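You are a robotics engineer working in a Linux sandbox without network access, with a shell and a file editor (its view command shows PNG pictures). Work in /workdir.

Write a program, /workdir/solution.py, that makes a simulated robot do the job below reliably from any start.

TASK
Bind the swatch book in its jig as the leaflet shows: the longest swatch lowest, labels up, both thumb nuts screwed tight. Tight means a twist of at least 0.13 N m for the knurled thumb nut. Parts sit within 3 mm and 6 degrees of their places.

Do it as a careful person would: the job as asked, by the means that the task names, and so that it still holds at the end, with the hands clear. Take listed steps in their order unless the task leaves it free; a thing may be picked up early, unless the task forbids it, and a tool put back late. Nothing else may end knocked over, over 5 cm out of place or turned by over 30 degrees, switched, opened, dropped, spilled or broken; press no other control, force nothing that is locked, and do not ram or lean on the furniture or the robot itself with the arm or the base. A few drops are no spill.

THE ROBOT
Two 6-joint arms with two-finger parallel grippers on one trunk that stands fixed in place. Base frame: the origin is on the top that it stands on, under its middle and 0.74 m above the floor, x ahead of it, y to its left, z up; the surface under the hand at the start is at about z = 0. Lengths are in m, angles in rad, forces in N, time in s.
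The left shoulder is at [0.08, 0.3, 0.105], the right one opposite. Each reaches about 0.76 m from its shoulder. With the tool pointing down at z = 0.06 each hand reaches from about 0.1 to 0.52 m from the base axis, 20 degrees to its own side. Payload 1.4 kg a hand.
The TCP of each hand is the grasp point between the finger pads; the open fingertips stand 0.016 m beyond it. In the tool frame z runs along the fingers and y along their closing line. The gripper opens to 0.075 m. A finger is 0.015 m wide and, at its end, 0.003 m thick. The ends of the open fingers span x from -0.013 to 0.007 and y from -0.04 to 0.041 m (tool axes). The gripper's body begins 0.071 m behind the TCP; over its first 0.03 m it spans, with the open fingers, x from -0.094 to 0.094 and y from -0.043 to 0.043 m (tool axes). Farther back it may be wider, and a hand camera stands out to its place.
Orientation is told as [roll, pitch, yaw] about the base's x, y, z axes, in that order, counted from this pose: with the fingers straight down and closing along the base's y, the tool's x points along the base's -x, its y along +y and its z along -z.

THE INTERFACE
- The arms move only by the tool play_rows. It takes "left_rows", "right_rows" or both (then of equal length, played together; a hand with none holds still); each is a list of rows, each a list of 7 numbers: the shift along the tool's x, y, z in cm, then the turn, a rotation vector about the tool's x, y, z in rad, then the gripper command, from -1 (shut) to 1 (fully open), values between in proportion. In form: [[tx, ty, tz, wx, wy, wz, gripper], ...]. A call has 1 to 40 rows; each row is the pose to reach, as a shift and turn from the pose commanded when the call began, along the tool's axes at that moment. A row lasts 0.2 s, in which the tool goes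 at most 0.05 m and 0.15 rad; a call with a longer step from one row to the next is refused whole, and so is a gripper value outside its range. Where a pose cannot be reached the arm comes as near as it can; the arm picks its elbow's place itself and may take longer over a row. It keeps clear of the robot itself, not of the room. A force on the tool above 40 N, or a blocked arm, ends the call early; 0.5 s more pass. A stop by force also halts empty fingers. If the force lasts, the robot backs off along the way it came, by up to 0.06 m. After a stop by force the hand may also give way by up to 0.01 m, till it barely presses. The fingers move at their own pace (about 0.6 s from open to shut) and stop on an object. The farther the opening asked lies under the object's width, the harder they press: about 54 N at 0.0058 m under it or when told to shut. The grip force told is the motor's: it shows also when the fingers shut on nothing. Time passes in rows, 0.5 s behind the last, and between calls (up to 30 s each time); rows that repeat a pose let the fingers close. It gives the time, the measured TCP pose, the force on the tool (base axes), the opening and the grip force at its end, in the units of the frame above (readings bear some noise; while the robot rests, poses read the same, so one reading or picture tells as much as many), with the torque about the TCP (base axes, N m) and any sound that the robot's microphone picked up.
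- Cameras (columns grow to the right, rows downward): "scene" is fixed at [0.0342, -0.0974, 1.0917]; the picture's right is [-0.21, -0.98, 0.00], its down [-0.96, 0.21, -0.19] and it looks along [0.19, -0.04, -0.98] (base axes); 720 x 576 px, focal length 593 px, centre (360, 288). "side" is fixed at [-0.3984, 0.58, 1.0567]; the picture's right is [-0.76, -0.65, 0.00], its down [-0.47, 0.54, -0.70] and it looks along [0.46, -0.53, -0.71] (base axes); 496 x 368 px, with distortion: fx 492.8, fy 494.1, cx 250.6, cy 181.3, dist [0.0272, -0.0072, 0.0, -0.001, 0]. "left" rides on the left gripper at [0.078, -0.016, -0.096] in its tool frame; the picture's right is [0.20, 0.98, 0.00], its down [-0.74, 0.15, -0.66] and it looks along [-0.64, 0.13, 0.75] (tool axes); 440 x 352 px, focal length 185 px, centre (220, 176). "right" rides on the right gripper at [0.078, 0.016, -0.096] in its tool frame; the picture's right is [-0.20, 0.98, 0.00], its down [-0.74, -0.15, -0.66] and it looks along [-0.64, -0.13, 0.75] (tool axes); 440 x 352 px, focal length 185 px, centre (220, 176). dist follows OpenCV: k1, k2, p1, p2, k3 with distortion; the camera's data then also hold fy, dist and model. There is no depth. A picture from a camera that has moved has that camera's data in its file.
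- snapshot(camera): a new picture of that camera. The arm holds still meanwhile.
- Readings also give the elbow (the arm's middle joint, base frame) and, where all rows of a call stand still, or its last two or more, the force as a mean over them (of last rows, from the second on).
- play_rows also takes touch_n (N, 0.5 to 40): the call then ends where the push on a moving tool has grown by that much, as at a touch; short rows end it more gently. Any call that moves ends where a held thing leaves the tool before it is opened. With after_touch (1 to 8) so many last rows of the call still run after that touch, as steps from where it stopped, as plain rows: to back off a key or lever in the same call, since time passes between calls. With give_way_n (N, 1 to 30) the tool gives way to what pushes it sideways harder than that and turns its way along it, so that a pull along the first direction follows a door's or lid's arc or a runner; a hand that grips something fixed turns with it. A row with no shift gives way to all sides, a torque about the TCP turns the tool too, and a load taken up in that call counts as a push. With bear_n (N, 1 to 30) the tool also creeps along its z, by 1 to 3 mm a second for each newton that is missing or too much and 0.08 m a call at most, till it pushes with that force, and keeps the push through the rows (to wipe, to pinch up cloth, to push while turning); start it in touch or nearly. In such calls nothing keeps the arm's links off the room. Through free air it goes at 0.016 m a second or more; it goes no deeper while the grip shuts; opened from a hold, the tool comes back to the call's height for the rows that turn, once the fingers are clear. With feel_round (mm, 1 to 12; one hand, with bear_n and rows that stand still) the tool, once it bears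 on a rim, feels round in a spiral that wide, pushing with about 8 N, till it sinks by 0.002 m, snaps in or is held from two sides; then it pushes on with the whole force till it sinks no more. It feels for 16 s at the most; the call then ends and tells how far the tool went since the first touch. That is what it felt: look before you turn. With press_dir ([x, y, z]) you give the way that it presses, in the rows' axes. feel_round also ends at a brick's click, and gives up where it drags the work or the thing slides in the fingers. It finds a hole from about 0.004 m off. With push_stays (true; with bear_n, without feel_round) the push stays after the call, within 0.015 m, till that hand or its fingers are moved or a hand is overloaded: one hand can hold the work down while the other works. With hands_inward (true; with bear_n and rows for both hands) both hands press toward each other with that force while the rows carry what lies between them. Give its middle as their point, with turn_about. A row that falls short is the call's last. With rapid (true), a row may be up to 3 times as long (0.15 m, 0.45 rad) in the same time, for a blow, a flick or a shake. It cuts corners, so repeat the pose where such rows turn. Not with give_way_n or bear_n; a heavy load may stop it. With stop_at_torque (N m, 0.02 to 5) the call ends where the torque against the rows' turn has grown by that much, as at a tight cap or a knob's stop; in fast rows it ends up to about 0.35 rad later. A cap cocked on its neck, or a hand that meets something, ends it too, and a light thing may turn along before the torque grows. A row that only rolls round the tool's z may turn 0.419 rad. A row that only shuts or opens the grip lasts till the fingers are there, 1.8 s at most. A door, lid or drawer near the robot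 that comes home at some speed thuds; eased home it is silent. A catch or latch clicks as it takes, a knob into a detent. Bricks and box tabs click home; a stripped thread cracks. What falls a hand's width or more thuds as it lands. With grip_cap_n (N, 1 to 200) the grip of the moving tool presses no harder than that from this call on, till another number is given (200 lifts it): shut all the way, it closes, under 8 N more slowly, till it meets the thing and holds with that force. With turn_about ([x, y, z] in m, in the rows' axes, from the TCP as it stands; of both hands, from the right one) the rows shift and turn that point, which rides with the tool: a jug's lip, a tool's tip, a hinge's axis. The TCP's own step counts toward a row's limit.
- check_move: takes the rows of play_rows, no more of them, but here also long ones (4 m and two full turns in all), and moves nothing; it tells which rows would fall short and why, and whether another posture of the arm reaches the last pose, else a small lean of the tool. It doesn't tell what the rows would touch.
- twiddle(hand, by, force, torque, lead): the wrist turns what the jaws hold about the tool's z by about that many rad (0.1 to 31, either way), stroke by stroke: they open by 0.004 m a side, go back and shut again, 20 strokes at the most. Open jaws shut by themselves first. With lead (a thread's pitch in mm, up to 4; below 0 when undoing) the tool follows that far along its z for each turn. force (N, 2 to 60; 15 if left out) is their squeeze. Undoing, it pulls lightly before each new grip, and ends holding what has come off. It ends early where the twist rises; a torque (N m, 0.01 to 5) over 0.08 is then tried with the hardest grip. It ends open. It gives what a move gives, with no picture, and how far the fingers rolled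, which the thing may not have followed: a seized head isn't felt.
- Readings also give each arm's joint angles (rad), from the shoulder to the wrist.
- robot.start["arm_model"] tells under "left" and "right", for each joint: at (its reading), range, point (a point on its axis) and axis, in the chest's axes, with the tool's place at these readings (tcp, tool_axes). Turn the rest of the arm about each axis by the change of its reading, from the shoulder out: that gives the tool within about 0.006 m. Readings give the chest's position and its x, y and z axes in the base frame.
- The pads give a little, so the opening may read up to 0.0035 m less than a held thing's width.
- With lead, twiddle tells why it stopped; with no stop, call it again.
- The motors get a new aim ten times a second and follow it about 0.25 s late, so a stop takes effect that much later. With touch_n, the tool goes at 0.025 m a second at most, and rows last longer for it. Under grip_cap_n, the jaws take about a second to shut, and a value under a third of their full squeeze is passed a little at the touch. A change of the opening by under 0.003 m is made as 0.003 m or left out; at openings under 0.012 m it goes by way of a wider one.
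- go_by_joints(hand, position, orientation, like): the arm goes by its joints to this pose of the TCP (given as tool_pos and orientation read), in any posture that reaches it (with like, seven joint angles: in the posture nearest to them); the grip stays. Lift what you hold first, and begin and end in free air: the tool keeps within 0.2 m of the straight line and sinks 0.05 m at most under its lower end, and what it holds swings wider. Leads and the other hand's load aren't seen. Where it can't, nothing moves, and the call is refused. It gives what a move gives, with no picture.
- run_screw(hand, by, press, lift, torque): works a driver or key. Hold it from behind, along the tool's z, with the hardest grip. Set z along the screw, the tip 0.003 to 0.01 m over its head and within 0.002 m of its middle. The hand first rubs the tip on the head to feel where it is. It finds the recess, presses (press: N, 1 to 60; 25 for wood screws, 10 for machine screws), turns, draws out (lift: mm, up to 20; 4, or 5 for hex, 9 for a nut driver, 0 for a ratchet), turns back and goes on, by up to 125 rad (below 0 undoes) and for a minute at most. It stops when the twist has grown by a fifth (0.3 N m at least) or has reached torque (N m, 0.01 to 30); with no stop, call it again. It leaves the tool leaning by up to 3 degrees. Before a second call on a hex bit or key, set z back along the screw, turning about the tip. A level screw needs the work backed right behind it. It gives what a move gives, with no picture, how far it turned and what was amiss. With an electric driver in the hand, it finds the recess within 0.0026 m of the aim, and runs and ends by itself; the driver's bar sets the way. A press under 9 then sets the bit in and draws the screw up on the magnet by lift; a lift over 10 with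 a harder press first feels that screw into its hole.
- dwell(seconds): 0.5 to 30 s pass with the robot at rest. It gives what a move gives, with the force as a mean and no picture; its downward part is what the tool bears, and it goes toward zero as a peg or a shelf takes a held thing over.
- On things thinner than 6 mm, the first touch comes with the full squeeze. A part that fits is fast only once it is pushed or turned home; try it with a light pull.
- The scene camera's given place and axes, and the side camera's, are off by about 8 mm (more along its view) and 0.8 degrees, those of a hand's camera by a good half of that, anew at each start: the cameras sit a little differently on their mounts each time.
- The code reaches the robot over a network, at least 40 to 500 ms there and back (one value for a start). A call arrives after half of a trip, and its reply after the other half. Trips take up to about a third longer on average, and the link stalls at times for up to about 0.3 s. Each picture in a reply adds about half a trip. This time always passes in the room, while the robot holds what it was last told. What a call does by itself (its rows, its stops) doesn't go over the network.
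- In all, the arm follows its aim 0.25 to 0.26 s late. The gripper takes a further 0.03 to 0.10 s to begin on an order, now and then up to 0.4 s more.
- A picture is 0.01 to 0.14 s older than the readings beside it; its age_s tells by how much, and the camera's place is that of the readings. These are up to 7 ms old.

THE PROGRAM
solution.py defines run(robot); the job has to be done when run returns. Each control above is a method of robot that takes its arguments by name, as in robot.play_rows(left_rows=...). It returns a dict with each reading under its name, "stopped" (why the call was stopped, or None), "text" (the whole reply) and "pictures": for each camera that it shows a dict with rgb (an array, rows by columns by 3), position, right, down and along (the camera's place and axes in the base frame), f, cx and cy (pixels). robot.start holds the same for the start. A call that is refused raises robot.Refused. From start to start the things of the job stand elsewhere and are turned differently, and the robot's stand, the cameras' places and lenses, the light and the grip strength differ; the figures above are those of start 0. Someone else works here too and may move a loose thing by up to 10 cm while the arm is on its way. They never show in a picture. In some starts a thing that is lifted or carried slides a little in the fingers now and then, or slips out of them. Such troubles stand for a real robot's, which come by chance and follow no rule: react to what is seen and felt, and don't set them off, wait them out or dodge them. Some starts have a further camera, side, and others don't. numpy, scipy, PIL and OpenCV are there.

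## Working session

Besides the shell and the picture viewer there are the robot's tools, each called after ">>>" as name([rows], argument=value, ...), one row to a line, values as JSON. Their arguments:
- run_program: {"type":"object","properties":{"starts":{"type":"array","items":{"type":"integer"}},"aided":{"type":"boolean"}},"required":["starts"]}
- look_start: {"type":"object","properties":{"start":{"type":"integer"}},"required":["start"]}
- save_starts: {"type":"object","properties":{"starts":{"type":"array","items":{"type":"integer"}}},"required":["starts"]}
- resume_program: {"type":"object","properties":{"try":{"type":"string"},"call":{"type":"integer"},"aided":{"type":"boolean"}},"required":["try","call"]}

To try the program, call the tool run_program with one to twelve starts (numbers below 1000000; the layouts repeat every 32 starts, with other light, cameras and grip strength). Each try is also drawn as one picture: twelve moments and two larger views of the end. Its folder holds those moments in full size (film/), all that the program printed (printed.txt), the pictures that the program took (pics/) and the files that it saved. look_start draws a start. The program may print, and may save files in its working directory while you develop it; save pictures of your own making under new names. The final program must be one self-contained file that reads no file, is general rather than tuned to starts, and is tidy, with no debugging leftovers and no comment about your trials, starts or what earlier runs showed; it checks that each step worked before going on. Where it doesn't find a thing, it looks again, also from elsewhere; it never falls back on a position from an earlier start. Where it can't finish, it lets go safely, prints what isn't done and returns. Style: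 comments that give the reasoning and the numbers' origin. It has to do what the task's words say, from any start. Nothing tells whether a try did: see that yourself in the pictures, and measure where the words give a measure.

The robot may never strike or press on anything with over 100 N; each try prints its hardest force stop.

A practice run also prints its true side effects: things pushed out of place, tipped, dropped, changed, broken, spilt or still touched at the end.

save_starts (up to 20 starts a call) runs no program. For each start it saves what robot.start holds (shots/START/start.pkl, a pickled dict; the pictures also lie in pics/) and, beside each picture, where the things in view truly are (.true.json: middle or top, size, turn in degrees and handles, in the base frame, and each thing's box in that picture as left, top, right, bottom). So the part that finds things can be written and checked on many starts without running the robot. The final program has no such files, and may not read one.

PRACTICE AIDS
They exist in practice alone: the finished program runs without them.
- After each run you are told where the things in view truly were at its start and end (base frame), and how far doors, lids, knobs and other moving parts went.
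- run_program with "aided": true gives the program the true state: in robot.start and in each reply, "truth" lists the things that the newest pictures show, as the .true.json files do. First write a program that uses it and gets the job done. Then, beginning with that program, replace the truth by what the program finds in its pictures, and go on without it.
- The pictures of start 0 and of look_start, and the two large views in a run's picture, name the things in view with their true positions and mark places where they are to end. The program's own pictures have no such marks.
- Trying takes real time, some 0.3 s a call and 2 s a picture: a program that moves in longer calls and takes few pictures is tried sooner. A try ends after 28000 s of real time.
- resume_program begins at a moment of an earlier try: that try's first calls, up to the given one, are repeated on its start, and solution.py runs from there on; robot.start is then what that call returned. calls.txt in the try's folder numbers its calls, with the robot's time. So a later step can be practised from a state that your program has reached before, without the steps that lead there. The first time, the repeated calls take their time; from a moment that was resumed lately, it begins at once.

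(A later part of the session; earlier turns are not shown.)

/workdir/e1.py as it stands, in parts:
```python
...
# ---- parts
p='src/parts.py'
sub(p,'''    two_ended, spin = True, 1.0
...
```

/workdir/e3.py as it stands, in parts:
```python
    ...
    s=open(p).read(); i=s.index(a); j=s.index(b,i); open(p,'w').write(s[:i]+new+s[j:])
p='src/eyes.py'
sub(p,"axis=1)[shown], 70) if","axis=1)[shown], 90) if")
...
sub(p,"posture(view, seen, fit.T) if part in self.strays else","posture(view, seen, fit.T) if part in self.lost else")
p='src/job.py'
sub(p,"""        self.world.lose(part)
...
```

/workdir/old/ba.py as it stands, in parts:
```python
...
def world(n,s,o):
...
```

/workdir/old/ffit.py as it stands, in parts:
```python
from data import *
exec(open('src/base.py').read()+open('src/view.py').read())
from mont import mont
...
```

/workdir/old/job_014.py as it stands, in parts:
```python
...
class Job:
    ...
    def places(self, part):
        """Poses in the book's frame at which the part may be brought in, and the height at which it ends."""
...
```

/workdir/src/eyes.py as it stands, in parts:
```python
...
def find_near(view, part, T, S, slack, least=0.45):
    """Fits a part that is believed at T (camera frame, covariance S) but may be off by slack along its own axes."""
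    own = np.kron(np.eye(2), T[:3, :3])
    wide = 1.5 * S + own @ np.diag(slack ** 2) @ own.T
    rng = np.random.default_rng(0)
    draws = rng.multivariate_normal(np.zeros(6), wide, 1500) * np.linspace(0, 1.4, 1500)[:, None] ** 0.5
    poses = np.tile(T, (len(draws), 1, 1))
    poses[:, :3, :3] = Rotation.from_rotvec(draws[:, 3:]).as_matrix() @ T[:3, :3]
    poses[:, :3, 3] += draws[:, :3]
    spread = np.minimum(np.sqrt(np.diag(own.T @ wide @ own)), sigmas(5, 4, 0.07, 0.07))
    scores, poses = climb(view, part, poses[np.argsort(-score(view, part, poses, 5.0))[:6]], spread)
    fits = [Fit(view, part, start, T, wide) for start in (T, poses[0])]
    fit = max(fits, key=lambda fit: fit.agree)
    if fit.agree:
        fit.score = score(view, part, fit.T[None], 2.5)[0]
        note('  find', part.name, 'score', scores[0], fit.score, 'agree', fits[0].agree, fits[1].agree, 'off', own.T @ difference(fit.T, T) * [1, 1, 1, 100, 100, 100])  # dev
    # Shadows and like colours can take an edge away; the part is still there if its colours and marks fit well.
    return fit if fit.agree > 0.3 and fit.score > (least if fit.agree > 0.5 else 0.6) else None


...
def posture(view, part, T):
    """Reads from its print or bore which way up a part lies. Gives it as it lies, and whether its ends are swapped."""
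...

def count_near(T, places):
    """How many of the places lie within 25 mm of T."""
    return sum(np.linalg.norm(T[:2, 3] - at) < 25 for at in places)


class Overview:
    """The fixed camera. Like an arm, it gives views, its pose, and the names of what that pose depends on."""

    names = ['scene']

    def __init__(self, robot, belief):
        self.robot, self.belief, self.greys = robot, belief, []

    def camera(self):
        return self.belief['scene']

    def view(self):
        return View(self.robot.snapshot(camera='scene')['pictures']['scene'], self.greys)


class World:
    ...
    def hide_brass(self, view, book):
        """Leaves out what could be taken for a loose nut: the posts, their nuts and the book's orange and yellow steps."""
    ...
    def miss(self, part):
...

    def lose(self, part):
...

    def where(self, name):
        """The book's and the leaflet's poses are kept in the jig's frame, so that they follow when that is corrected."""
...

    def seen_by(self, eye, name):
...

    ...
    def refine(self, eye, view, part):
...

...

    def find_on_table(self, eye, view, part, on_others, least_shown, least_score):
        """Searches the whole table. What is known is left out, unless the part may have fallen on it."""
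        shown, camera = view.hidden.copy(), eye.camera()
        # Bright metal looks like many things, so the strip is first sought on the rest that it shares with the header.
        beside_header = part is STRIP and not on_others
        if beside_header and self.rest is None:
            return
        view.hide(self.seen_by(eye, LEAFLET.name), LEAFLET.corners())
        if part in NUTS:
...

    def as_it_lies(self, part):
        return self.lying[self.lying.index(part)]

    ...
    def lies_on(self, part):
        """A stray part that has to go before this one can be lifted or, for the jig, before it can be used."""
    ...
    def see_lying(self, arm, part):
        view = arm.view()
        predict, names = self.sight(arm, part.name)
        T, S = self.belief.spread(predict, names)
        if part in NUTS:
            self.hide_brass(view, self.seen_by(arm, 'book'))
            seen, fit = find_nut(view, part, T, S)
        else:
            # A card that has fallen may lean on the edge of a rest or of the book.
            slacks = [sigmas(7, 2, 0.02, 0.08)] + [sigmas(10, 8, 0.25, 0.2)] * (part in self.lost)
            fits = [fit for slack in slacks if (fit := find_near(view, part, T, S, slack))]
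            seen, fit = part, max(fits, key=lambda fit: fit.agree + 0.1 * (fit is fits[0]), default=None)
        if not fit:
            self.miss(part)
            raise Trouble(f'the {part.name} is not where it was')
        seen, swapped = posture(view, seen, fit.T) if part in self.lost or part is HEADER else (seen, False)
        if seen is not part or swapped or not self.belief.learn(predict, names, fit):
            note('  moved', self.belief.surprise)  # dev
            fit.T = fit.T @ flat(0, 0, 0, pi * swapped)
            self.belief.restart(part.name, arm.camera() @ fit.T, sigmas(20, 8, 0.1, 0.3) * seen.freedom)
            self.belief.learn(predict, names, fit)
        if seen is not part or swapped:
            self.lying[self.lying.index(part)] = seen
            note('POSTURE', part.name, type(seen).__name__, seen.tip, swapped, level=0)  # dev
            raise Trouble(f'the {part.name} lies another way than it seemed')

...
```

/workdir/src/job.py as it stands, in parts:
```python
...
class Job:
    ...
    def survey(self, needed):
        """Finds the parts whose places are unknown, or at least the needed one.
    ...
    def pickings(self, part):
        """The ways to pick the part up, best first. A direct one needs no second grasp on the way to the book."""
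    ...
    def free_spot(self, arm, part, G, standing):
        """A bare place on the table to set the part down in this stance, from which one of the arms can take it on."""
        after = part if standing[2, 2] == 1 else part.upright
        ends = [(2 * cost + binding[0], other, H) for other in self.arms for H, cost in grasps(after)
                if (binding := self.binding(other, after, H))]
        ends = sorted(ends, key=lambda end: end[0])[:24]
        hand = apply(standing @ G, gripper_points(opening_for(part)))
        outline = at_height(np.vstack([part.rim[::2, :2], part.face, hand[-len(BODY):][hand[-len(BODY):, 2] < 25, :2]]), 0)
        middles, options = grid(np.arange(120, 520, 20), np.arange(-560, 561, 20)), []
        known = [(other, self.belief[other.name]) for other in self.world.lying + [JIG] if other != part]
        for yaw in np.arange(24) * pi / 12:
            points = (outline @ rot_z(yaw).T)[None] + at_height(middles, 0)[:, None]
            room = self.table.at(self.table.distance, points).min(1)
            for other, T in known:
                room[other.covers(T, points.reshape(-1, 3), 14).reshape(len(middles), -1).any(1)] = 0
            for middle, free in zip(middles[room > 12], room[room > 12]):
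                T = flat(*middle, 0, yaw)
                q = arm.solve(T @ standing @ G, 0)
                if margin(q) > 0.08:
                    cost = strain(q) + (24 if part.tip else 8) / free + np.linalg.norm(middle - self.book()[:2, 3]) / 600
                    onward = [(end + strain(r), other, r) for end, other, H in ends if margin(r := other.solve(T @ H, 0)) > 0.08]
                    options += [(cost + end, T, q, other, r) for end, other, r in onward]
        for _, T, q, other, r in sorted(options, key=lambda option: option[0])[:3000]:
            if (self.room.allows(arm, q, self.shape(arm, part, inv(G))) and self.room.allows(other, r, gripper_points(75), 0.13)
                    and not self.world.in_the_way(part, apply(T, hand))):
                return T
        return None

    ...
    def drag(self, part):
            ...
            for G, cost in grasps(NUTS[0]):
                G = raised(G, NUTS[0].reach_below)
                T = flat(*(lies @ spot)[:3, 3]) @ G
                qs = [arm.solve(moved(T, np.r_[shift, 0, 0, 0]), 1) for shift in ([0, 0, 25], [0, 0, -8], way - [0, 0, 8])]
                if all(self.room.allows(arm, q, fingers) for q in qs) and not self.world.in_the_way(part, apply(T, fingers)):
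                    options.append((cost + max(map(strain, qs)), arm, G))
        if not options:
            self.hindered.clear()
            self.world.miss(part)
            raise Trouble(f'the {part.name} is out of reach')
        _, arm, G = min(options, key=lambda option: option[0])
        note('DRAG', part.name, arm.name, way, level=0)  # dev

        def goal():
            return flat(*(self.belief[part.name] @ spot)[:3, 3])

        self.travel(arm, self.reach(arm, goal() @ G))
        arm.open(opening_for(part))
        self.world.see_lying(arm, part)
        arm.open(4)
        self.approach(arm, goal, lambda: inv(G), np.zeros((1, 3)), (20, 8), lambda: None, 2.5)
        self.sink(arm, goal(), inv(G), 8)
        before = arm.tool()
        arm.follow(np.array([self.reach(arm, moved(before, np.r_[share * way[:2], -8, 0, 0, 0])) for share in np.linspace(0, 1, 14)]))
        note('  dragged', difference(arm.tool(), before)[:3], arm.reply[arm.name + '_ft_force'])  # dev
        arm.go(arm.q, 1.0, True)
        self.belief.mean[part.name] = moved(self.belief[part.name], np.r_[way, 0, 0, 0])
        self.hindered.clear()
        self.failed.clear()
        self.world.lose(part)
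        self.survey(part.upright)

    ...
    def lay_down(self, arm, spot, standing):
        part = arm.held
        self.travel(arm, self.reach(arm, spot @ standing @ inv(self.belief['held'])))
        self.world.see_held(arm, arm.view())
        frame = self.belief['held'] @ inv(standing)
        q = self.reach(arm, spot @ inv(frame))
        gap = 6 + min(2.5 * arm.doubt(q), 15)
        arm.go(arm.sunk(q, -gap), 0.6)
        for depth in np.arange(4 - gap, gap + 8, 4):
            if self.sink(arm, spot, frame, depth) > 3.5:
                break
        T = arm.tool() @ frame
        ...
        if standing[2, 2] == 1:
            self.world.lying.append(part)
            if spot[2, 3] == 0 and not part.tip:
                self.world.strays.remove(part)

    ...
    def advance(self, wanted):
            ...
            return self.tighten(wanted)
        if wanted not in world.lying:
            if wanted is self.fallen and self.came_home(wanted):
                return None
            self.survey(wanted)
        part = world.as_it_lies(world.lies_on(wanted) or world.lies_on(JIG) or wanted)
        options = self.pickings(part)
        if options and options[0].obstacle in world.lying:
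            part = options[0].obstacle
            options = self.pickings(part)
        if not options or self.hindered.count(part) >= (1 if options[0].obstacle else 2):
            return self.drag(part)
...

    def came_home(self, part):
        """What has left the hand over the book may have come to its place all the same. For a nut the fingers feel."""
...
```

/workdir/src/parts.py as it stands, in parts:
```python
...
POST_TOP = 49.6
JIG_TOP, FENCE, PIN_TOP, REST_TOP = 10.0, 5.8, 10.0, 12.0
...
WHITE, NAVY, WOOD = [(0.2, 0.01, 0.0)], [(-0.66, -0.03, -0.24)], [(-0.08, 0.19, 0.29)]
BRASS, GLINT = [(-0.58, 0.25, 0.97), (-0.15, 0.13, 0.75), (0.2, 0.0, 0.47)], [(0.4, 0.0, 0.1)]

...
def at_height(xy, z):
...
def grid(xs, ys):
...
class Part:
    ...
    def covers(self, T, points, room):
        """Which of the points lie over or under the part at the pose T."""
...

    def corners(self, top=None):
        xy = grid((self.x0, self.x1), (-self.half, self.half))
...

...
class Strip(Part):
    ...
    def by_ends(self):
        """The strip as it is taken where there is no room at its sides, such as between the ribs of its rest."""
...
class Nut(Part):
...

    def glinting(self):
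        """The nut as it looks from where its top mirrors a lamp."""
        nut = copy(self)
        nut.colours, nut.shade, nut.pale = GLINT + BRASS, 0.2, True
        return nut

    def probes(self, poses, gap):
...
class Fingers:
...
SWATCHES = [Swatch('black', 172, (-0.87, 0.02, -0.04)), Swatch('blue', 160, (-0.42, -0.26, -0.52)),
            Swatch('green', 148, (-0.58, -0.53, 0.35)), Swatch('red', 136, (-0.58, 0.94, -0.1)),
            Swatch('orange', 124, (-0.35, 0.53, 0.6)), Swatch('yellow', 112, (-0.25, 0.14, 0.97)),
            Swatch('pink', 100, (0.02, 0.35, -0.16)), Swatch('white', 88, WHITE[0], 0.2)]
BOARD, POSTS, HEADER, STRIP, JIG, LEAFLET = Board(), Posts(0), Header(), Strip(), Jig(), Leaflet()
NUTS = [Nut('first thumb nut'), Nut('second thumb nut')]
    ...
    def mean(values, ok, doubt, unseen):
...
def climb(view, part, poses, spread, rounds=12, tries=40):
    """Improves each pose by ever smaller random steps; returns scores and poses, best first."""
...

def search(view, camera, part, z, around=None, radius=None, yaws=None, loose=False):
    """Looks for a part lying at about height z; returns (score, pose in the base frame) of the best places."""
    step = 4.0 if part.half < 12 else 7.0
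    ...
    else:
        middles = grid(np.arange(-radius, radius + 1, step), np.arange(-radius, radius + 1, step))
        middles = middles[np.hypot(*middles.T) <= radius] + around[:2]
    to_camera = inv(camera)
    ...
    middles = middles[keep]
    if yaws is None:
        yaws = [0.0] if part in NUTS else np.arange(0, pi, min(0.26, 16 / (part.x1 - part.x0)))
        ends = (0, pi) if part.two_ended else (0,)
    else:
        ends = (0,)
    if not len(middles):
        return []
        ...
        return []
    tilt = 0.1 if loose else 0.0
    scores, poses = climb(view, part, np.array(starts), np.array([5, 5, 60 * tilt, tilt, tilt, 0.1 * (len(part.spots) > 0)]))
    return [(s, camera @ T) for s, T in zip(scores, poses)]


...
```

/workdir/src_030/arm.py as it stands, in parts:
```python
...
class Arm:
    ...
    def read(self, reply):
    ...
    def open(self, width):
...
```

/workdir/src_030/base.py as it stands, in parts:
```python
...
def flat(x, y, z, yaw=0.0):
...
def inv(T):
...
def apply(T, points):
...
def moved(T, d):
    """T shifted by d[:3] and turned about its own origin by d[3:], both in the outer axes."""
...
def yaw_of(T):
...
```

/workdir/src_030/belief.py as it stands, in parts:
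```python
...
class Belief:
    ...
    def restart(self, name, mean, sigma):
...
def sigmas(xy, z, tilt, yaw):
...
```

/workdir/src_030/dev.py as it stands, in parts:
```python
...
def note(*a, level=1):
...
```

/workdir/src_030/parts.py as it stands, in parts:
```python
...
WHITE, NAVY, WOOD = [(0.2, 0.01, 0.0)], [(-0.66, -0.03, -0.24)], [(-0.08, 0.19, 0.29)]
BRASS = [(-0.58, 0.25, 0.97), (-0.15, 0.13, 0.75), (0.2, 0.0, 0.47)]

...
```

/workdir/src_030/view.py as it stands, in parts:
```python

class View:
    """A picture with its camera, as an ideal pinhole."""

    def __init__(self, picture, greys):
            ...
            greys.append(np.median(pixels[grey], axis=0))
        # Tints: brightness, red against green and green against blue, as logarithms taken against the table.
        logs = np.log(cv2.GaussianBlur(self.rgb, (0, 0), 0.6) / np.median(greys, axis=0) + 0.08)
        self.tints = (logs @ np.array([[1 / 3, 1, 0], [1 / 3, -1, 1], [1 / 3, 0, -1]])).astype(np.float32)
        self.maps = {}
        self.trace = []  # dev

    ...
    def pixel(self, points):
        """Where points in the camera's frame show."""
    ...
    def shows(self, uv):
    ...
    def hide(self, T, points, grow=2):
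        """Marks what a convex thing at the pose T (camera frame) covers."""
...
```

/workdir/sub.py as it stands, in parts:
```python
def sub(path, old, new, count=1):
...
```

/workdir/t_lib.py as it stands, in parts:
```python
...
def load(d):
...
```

```bash
cd /workdir && python - <<'E'
from sub import sub
sub('src/parts.py',"BRASS, GLINT = [(-0.58, 0.25, 0.97), (-0.15, 0.13, 0.75), (0.2, 0.0, 0.47)], [(0.4, 0.0, 0.1)]","BRASS = [(-0.58, 0.25, 0.97), (-0.15, 0.13, 0.75), (0.2, 0.0, 0.47)]")
sub('src/parts.py','''    def glinting(self):
        """The nut as it looks from where its top mirrors a lamp."""
        nut = copy(self)
        nut.colours, nut.shade, nut.pale = GLINT + BRASS, 0.2, True
        return nut
''','''    def glinting(self, glare):
        """The nut as it looks from where its top mirrors a lamp: from pale yellow to the camera's brightest white."""
        nut = copy(self)
        nut.colours, nut.shade, nut.pale = [tuple(tint) for tint in np.linspace(glare, BRASS[2], 3)], 0.1, True
        return nut
''')
sub('src/view.py','''        # Tints: brightness, red against green and green against blue, as logarithms taken against the table.
        logs = np.log(cv2.GaussianBlur(self.rgb, (0, 0), 0.6) / np.median(greys, axis=0) + 0.08)
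        self.tints = (logs @ np.array([[1 / 3, 1, 0], [1 / 3, -1, 1], [1 / 3, 0, -1]])).astype(np.float32)
''','''        self.tints, self.glare = (tint(rgb / np.median(greys, axis=0)) for rgb in (cv2.GaussianBlur(self.rgb, (0, 0), 0.6), 255))
''')
sub('src/view.py','''class View:''','''def tint(shares):
    """Brightness, red against green and green against blue, as logarithms of a colour's shares of the table's."""
    return (np.log(shares + 0.08) @ np.array([[1 / 3, 1, 0], [1 / 3, -1, 1], [1 / 3, 0, -1]])).astype(np.float32)


class View:''')
sub('src/parts.py',"[tuple(tint) for tint in np.linspace(glare, BRASS[2], 3)]","list(map(tuple, np.linspace(glare, BRASS[2], 3)))")
s=open('src/eyes.py').read()
a=s.index("    def find_on_table("); b=s.index("    def as_it_lies")
s=s[:a]+'''    def candidates(self, eye, view, part, on_others):
        """Places at which the view may show the part, each with its score, and its height and how unsure that is.

        What is known is left out of the view, unless the part may have fallen on it."""
        view, book = copy(view), self.where('book')
        view.hidden = view.hidden.copy()
        view.hide(self.seen_by(eye, LEAFLET.name), LEAFLET.corners())
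        if part in NUTS:
            self.hide_brass(view, self.seen_by(eye, 'book'))
        for other in self.lying:
            if not on_others or np.linalg.norm(np.subtract(other.colours[0], part.colours[0])) < 0.35:
                view.hide(self.seen_by(eye, other.name), other.corners(POST_TOP if other is BOARD else None), 1)
        on_book_too = bool(self.bound) and on_others and (part not in NUTS or STRIP in self.bound)
        if self.bound and not on_book_too:
            view.hide(self.seen_by(eye, 'book'), BOARD.corners(POST_TOP), 1)
        if part in self.strays:
            low = Level(0 if part in NUTS else 7, 7, 0.12)
        else:
            low = Level(0 if part in NUTS or part is BOARD else REST_TOP, 0.3, 0.003)
        searches = [(part, low, None)]
        if part is STRIP and not on_others:
            # Bright metal looks like many things, so the strip is first sought on the rest that it shares with the header.
            searches = [(part, low, self.rest)] * (self.rest is not None)
        if part.name in self.belief.mean:
            searches.append((part, low, self.belief[part.name][:3, 3]))
        if part in NUTS and on_others:
            searches.append((part.glinting(view.glare), low, None))
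        if on_book_too:
            searches.append((part, Level(JIG_TOP + (self.level() + POST_TOP) / 2, 20, 0.2), book[:3, 3]))
        for shape, level, around in searches:
            for fits, T in search(view, eye.camera(), shape, level.z, around):
                if (on_book_too and BOARD.bears(book, part, T)) == (level is not low):
                    yield fits - 0.1 * (shape is not part), T, level

    def find_on_table(self, eye, view, part, on_others, least_shown, least_score):
        """Searches the whole table for the part, and counts it as lying at the best place if that is good enough."""
        camera, found = eye.camera(), []
        for fits, T, level in self.candidates(eye, view, part, on_others):
            if view.shows(view.pixel(apply(inv(camera) @ T, at_height(part.rim, 0)))).mean() >= least_shown:
                # A place where the hand has looked in vain counts for less, one near the last known for more.
                fits -= 0.2 * (1 - 0.5 ** self.missed_at(part, T))
                if part.name in self.belief.mean:
                    fits += 0.15 * np.exp(-np.sum((T - self.belief[part.name])[:2, 3] ** 2) / 150 ** 2) - 0.05
                found.append((fits, T, level))
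        fits, T, level = max(found, key=lambda entry: entry[0], default=(0, np.eye(4), None))
        note('scene', eye.names[0], part.name, fits, T[:3, 3], yaw_of(T))  # dev
        if fits < least_score:
            return
        if part.name not in self.belief.mean:
            # Should the part get lost, what merely looks like it now must not be taken for it then.
            for other, U, _ in found:
                if other > 0.55 and not self.missed_at(part, U) and not part.covers(T, apply(U, at_height(part.face, 0)), 0).any():
                    self.misses.append((part, U[:2, 3]))
            self.rest = T[:2, 3] if part is HEADER else self.rest
        place, yaw = T[:3, 3], yaw_of(T)
        if level.z < JIG_TOP and JIG.bears(self.belief[JIG.name], part, T):
            level = Level(JIG_TOP + 2, 2.5, level.tilt)
            place = place + (camera[:3, 3] - place) * (level.z - place[2]) / (camera[2, 3] - place[2])
        if not part.two_ended:
            # From so far, the header and the strip are taken to lie the way round that they last did.
            was = yaw_of(self.belief.mean.get(part.name, self.belief[JIG.name]))
            yaw = was + (yaw - was + pi / 2) % pi - pi / 2
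        self.belief.restart(part.name, flat(*place[:2], level.z, yaw), sigmas(40, level.sigma, level.tilt, 0.3) * part.freedom)
        self.refine(eye, view, part)
        # The hand does not see the far end of a long swatch, but a white label on a colour shows even from here.
        readable = part in self.lost and part in SWATCHES and not part.pale
        self.lying.append(posture(view, part, self.seen_by(eye, part.name))[0] if readable else part)

    def missed_at(self, part, T):
        """How often the part has been sought in vain within 25 mm of T."""
        return sum(other == part and np.linalg.norm(T[:2, 3] - at) < 25 for other, at in self.misses)

'''+s[b:]
a=s.index("def count_near("); b=s.index("class Overview:")
s=s[:a]+'''# The height of a part's underside, and the standard deviations of that height and of its tilt.
Level = namedtuple('Level', 'z sigma tilt')


'''+s[b:]
open('src/eyes.py','w').write(s)
sub('src/parts.py','''    def corners(self, top=None):''','''    def bears(self, T, other, U):
        """Whether most of another part, at the pose U, lies over this one at the pose T."""
        return self.covers(T, apply(U, at_height(other.face, 0)), 0).mean() > 0.4

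    def corners(self, top=None):''')
sub('src/parts.py','''def search(view, camera, part, z, around=None, radius=None, yaws=None, loose=False):
    """Looks for a part lying at about height z; returns (score, pose in the base frame) of the best places."""''','''def search(view, camera, part, z, around=None):
    """Looks for a part lying at about height z, all over the table or within 130 mm of a place.

    Gives (score, pose in the base frame) for the best places, best first."""''')
sub('src/parts.py','''        middles = grid(np.arange(-radius, radius + 1, step), np.arange(-radius, radius + 1, step))
        middles = middles[np.hypot(*middles.T) <= radius] + around[:2]''','''        middles = grid(np.arange(-130, 131, step), np.arange(-130, 131, step))
        middles = middles[np.hypot(*middles.T) <= 130] + around[:2]''')
sub('src/parts.py','''    if yaws is None:
        yaws = [0.0] if part in NUTS else np.arange(0, pi, min(0.26, 16 / (part.x1 - part.x0)))
        ends = (0, pi) if part.two_ended else (0,)
    else:
        ends = (0,)
''','''    yaws = [0.0] if part in NUTS else np.arange(0, pi, min(0.26, 16 / (part.x1 - part.x0)))
    ends = (0, pi) if part.two_ended else (0,)
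''')
sub('src/parts.py','''    tilt = 0.1 if loose else 0.0
    scores, poses = climb(view, part, np.array(starts), np.array([5, 5, 60 * tilt, tilt, tilt, 0.1 * (len(part.spots) > 0)]))''','''    scores, poses = climb(view, part, np.array(starts), sigmas(5, 0, 0, 0.1) * part.freedom)''')
E
grep -n "count_near\|loose=\|loose" src/*.py | grep -v loosen; python - <<'E'
import pickle
c=pickle.load(open('/workdir/cases/019_start64.pkl','rb')); print(type(c), c.keys() if isinstance(c,dict) else len(c))
if isinstance(c,dict):
    for k,v in c.items(): print(k,type(v), list(v.keys())[:12] if isinstance(v,dict) else '')
E
grep -l "cases/" *.py
```

```text
src/eyes.py:129:        """Leaves out what could be taken for a loose nut: the posts, their nuts and the book's orange and yellow steps."""
<class 'tuple'> 3
t_prof.py
t_shots.py
```

```bash
cd /workdir && python - <<'E'
from sub import sub
sub('src/job.py','''        if wanted not in world.lying:
            if wanted is self.fallen and self.came_home(wanted):
                return None
            self.survey(wanted)
        part = world.as_it_lies(world.lies_on(wanted) or world.lies_on(JIG) or wanted)
        options = self.pickings(part)
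''','''        if wanted not in world.lying and wanted is self.fallen and self.came_home(wanted):
            return None
        # A part whose place is unknown may lie in the jig or on the wanted one.
        for part in [wanted] + world.strays:
            if part not in world.lying + world.bound:
                self.survey(part)
        part = world.as_it_lies(world.lies_on(wanted) or world.lies_on(JIG) or wanted)
        if part is STRIP and part in self.hindered:
            part = STRIP.by_ends()
        options = self.pickings(part)
''')
sub('src/job.py','''        if not options or self.hindered.count(part) >= (1 if options[0].obstacle else 2):''','''        if not options or self.hindered.count(part) >= (1 if options[0].obstacle else 2) + (part == STRIP):''')
sub('src/job.py','''            self.world.lying.append(part)
            if spot[2, 3] == 0''','''            self.world.lying.append(part if part.tip else part.upright)
            if spot[2, 3] == 0''')
sub('src/job.py','''after = part if standing[2, 2] == 1 else part.upright''','''after = part if part.tip and standing[2, 2] == 1 else part.upright''')
sub('src/job.py','''        self.belief.mean[part.name] = moved(self.belief[part.name], np.r_[way, 0, 0, 0])
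        self.hindered.clear()
        self.failed.clear()
        self.world.lose(part)
''','''        self.world.miss(part)
        self.belief.mean[part.name] = moved(self.belief[part.name], np.r_[way, 0, 0, 0])
        self.hindered.clear()
        self.failed.clear()
''')
sub('src/eyes.py','''fit.score > (least if fit.agree > 0.5 else 0.6) else None''','''fit.score > (least if fit.agree > 0.5 else max(least, 0.6)) else None''')
sub('src/eyes.py','''            fits = [fit for slack in slacks if (fit := find_near(view, part, T, S, slack))]''','''            # The strip scores 0.7 or more, and white labels or the rim of a shadow that pass for it up to 0.64.
            least = 0.66 - 0.05 * self.missed_at(part, self.belief[part.name]) if part == STRIP else 0.45
            fits = [fit for slack in slacks if (fit := find_near(view, part, T, S, slack, least))]''')
E
grep -n "is not part\|part is \|is STRIP\|is wanted\|is not wanted" src/*.py | cut -c1-190; cat t_shots.py
```

```text
src/eyes.py:20:    # Shadows and like colours can take an edge away; the part is still there if its colours and marks fit well.
src/eyes.py:79:    if part is HEADER:
src/eyes.py:204:            low = Level(0 if part in NUTS or part is BOARD else REST_TOP, 0.3, 0.003)
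src/eyes.py:206:        if part is STRIP and not on_others:
src/eyes.py:218:                    yield fits - 0.1 * (shape is not part), T, level
src/eyes.py:239:            self.rest = T[:2, 3] if part is HEADER else self.rest
src/eyes.py:307:        seen, swapped = posture(view, seen, fit.T) if part in self.lost or part is HEADER else (seen, False)
src/eyes.py:308:        if seen is not part or swapped or not self.belief.learn(predict, names, fit):
src/eyes.py:313:        if seen is not part or swapped:
src/eyes.py:376:        if part is BOARD:
src/job.py:88:        if part is None and arm.held:
src/job.py:90:        if part is None:
src/job.py:207:        place = flat(0, 0, FENCE + 1.2 if part is BOARD else POST_TOP)
src/job.py:425:        """Eases the arm first, so that it does not spring when the part is free."""
src/job.py:653:        if part is STRIP and part in self.hindered:
src/job.py:661:        if part is not wanted or not options[0].direct:
"""t_shots.py k n : scene search on saved starts (part k of n) -> ev_k.pkl"""
from t_lib import *
import json
cv2.setNumThreads(1)
class R:
    Refused=Exception
    def __init__(s,start): s.start=start
def cases():
    for f in sorted(glob.glob('cases/*.pkl')): yield f[6:-4],lambda f=f:pickle.load(open(f,'rb'))
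def true_pose(t,part):
    c=np.array(t['centre'])*1e3; z=0 if part in NUTS or part is BOARD else c[2]-part.thick/2
    return flat(c[0],c[1],z,radians(t['yaw']+90))@flat(-(part.x0+part.x1)/2,0,0)
def truths(things,part):
    key='thumb nut' if part in NUTS else part.name
    return [true_pose(t,part) for t in things if key in t['name']]
if __name__=='__main__':
    out=[]; k,n=map(int,sys.argv[1:3]); only=sys.argv[3].split(',') if len(sys.argv)>3 else None
    for name,get in list(cases())[k::n]:
        if only and name not in only: continue
        try: st,pic,things=get()
        except Exception as e: continue
        J=Job(R(st)); w=J.world; v=View(pic,[]); NOTES.clear()
        if not w.find_jig(v): out.append(dict(name=name,part='jig',score=0,found=False,err=0,shown=1,tint=None)); continue
        out.append(dict(name=name,part='jig',score=nums(NOTES[-1][2])[0],found=True,err=0,shown=1,tint=None))
        for hull in robot_hulls(J.arms): v.hide(inv(J.belief['scene']), hull)
        for p in SEARCH_ORDER:
            NOTES.clear(); w.find_in_scene(v,p,False,0.75); sc=[t for _,_,t in NOTES if t.startswith('scene')]
            Ts=truths(things,p); cam=J.belief['scene']; mid=[(p.x0+p.x1)/2,0,0]
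            err=min([np.linalg.norm((apply(J.belief[p.name],mid)-apply(T,mid))[:2]) for T in Ts],default=999) if p in w.lying else None
            if p in NUTS and len(Ts)==2 and NUTS[0] in w.lying: Ts=sorted(Ts,key=lambda T:np.linalg.norm((T-J.belief[NUTS[0].name])[:2,3]))[NUTS.index(p):]
            r=dict(name=name,part=p.name,score=nums(sc[0])[0] if sc else 0,found=p in w.lying,err=err,shown=0,tint=None,alikes=sum(m is p for m,_ in w.misses))
            if Ts:
                T=inv(cam)@Ts[0]; r['shown']=v.shows(v.pixel(apply(T,at_height(p.rim,0)))).mean(); r['uv']=v.pixel(apply(T,mid))
                uv=v.pixel(apply(T,at_height(p.face,p.thick))); ok=v.shows(uv)
                if ok.any(): r['tint']=np.median(lookup(v.tints,uv)[ok],0)
                u=r['uv'].astype(int); r['crop']=np.pad(v.rgb.astype(np.uint8),((200,200),(200,200),(0,0)))[u[1]+155:u[1]+245,u[0]+155:u[0]+245].copy()
            out.append(r)
    pickle.dump(out,open(f'ev_{k}.pkl','wb'))
```

```bash
cd /workdir && wc -l src/*.py && ls
```

```text
   240 src/arm.py
   125 src/base.py
    75 src/belief.py
    66 src/collect.py
    57 src/dev.py
   378 src/eyes.py
   758 src/job.py
   448 src/parts.py
   121 src/room.py
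   124 src/view.py
  2392 total
build.py
cases
crop.py
data.py
e1.py
e2.py
e3.py
ev_0.pkl
ev_1.pkl
got22.pkl
mont.py
nn.py
o1.txt
o2.txt
old
ortho.py
pics
prof.txt
replay.py
runs
shots
show.py
sol_019.py
sol_020.py
sol_024.py
sol_030.py
solution.py
src
src_019
src_020
src_024
src_030
start0
story.py
sub.py
t_dither.py
t_enter.py
t_enter2.py
t_ev.py
t_flip.py
t_held.py
t_ink.py
t_j.py
t_lag.py
t_leaf.py
t_leaf2.py
t_leaf3.py
t_lib.py
t_lystat.py
t_nut.py
t_nut2.py
t_nutcol.py
t_nutdepth.py
t_one.py
t_pin.py
t_plan.py
t_post.py
t_post2.py
t_print.py
t_prof.py
t_reach.py
t_route.py
t_route2.py
t_scene.py
t_self.py
t_self2.py
t_self3.py
t_self4.py
t_shots.py
t_spot.py
t_strip.py
t_tilt.py
t_tilt2.py
t_tint.py
t_touch.py
t_twist.py
t_wb.py
t_white.py
t_wl2.py
t_wl3.py
t_wlabel.py
tints.pkl
v
vm.py
vw.py
white.pkl
x_dither.py
x_flip.py
x_fric.py
x_nut.py
x_nut2.py
x_self.py
zoom.py
```

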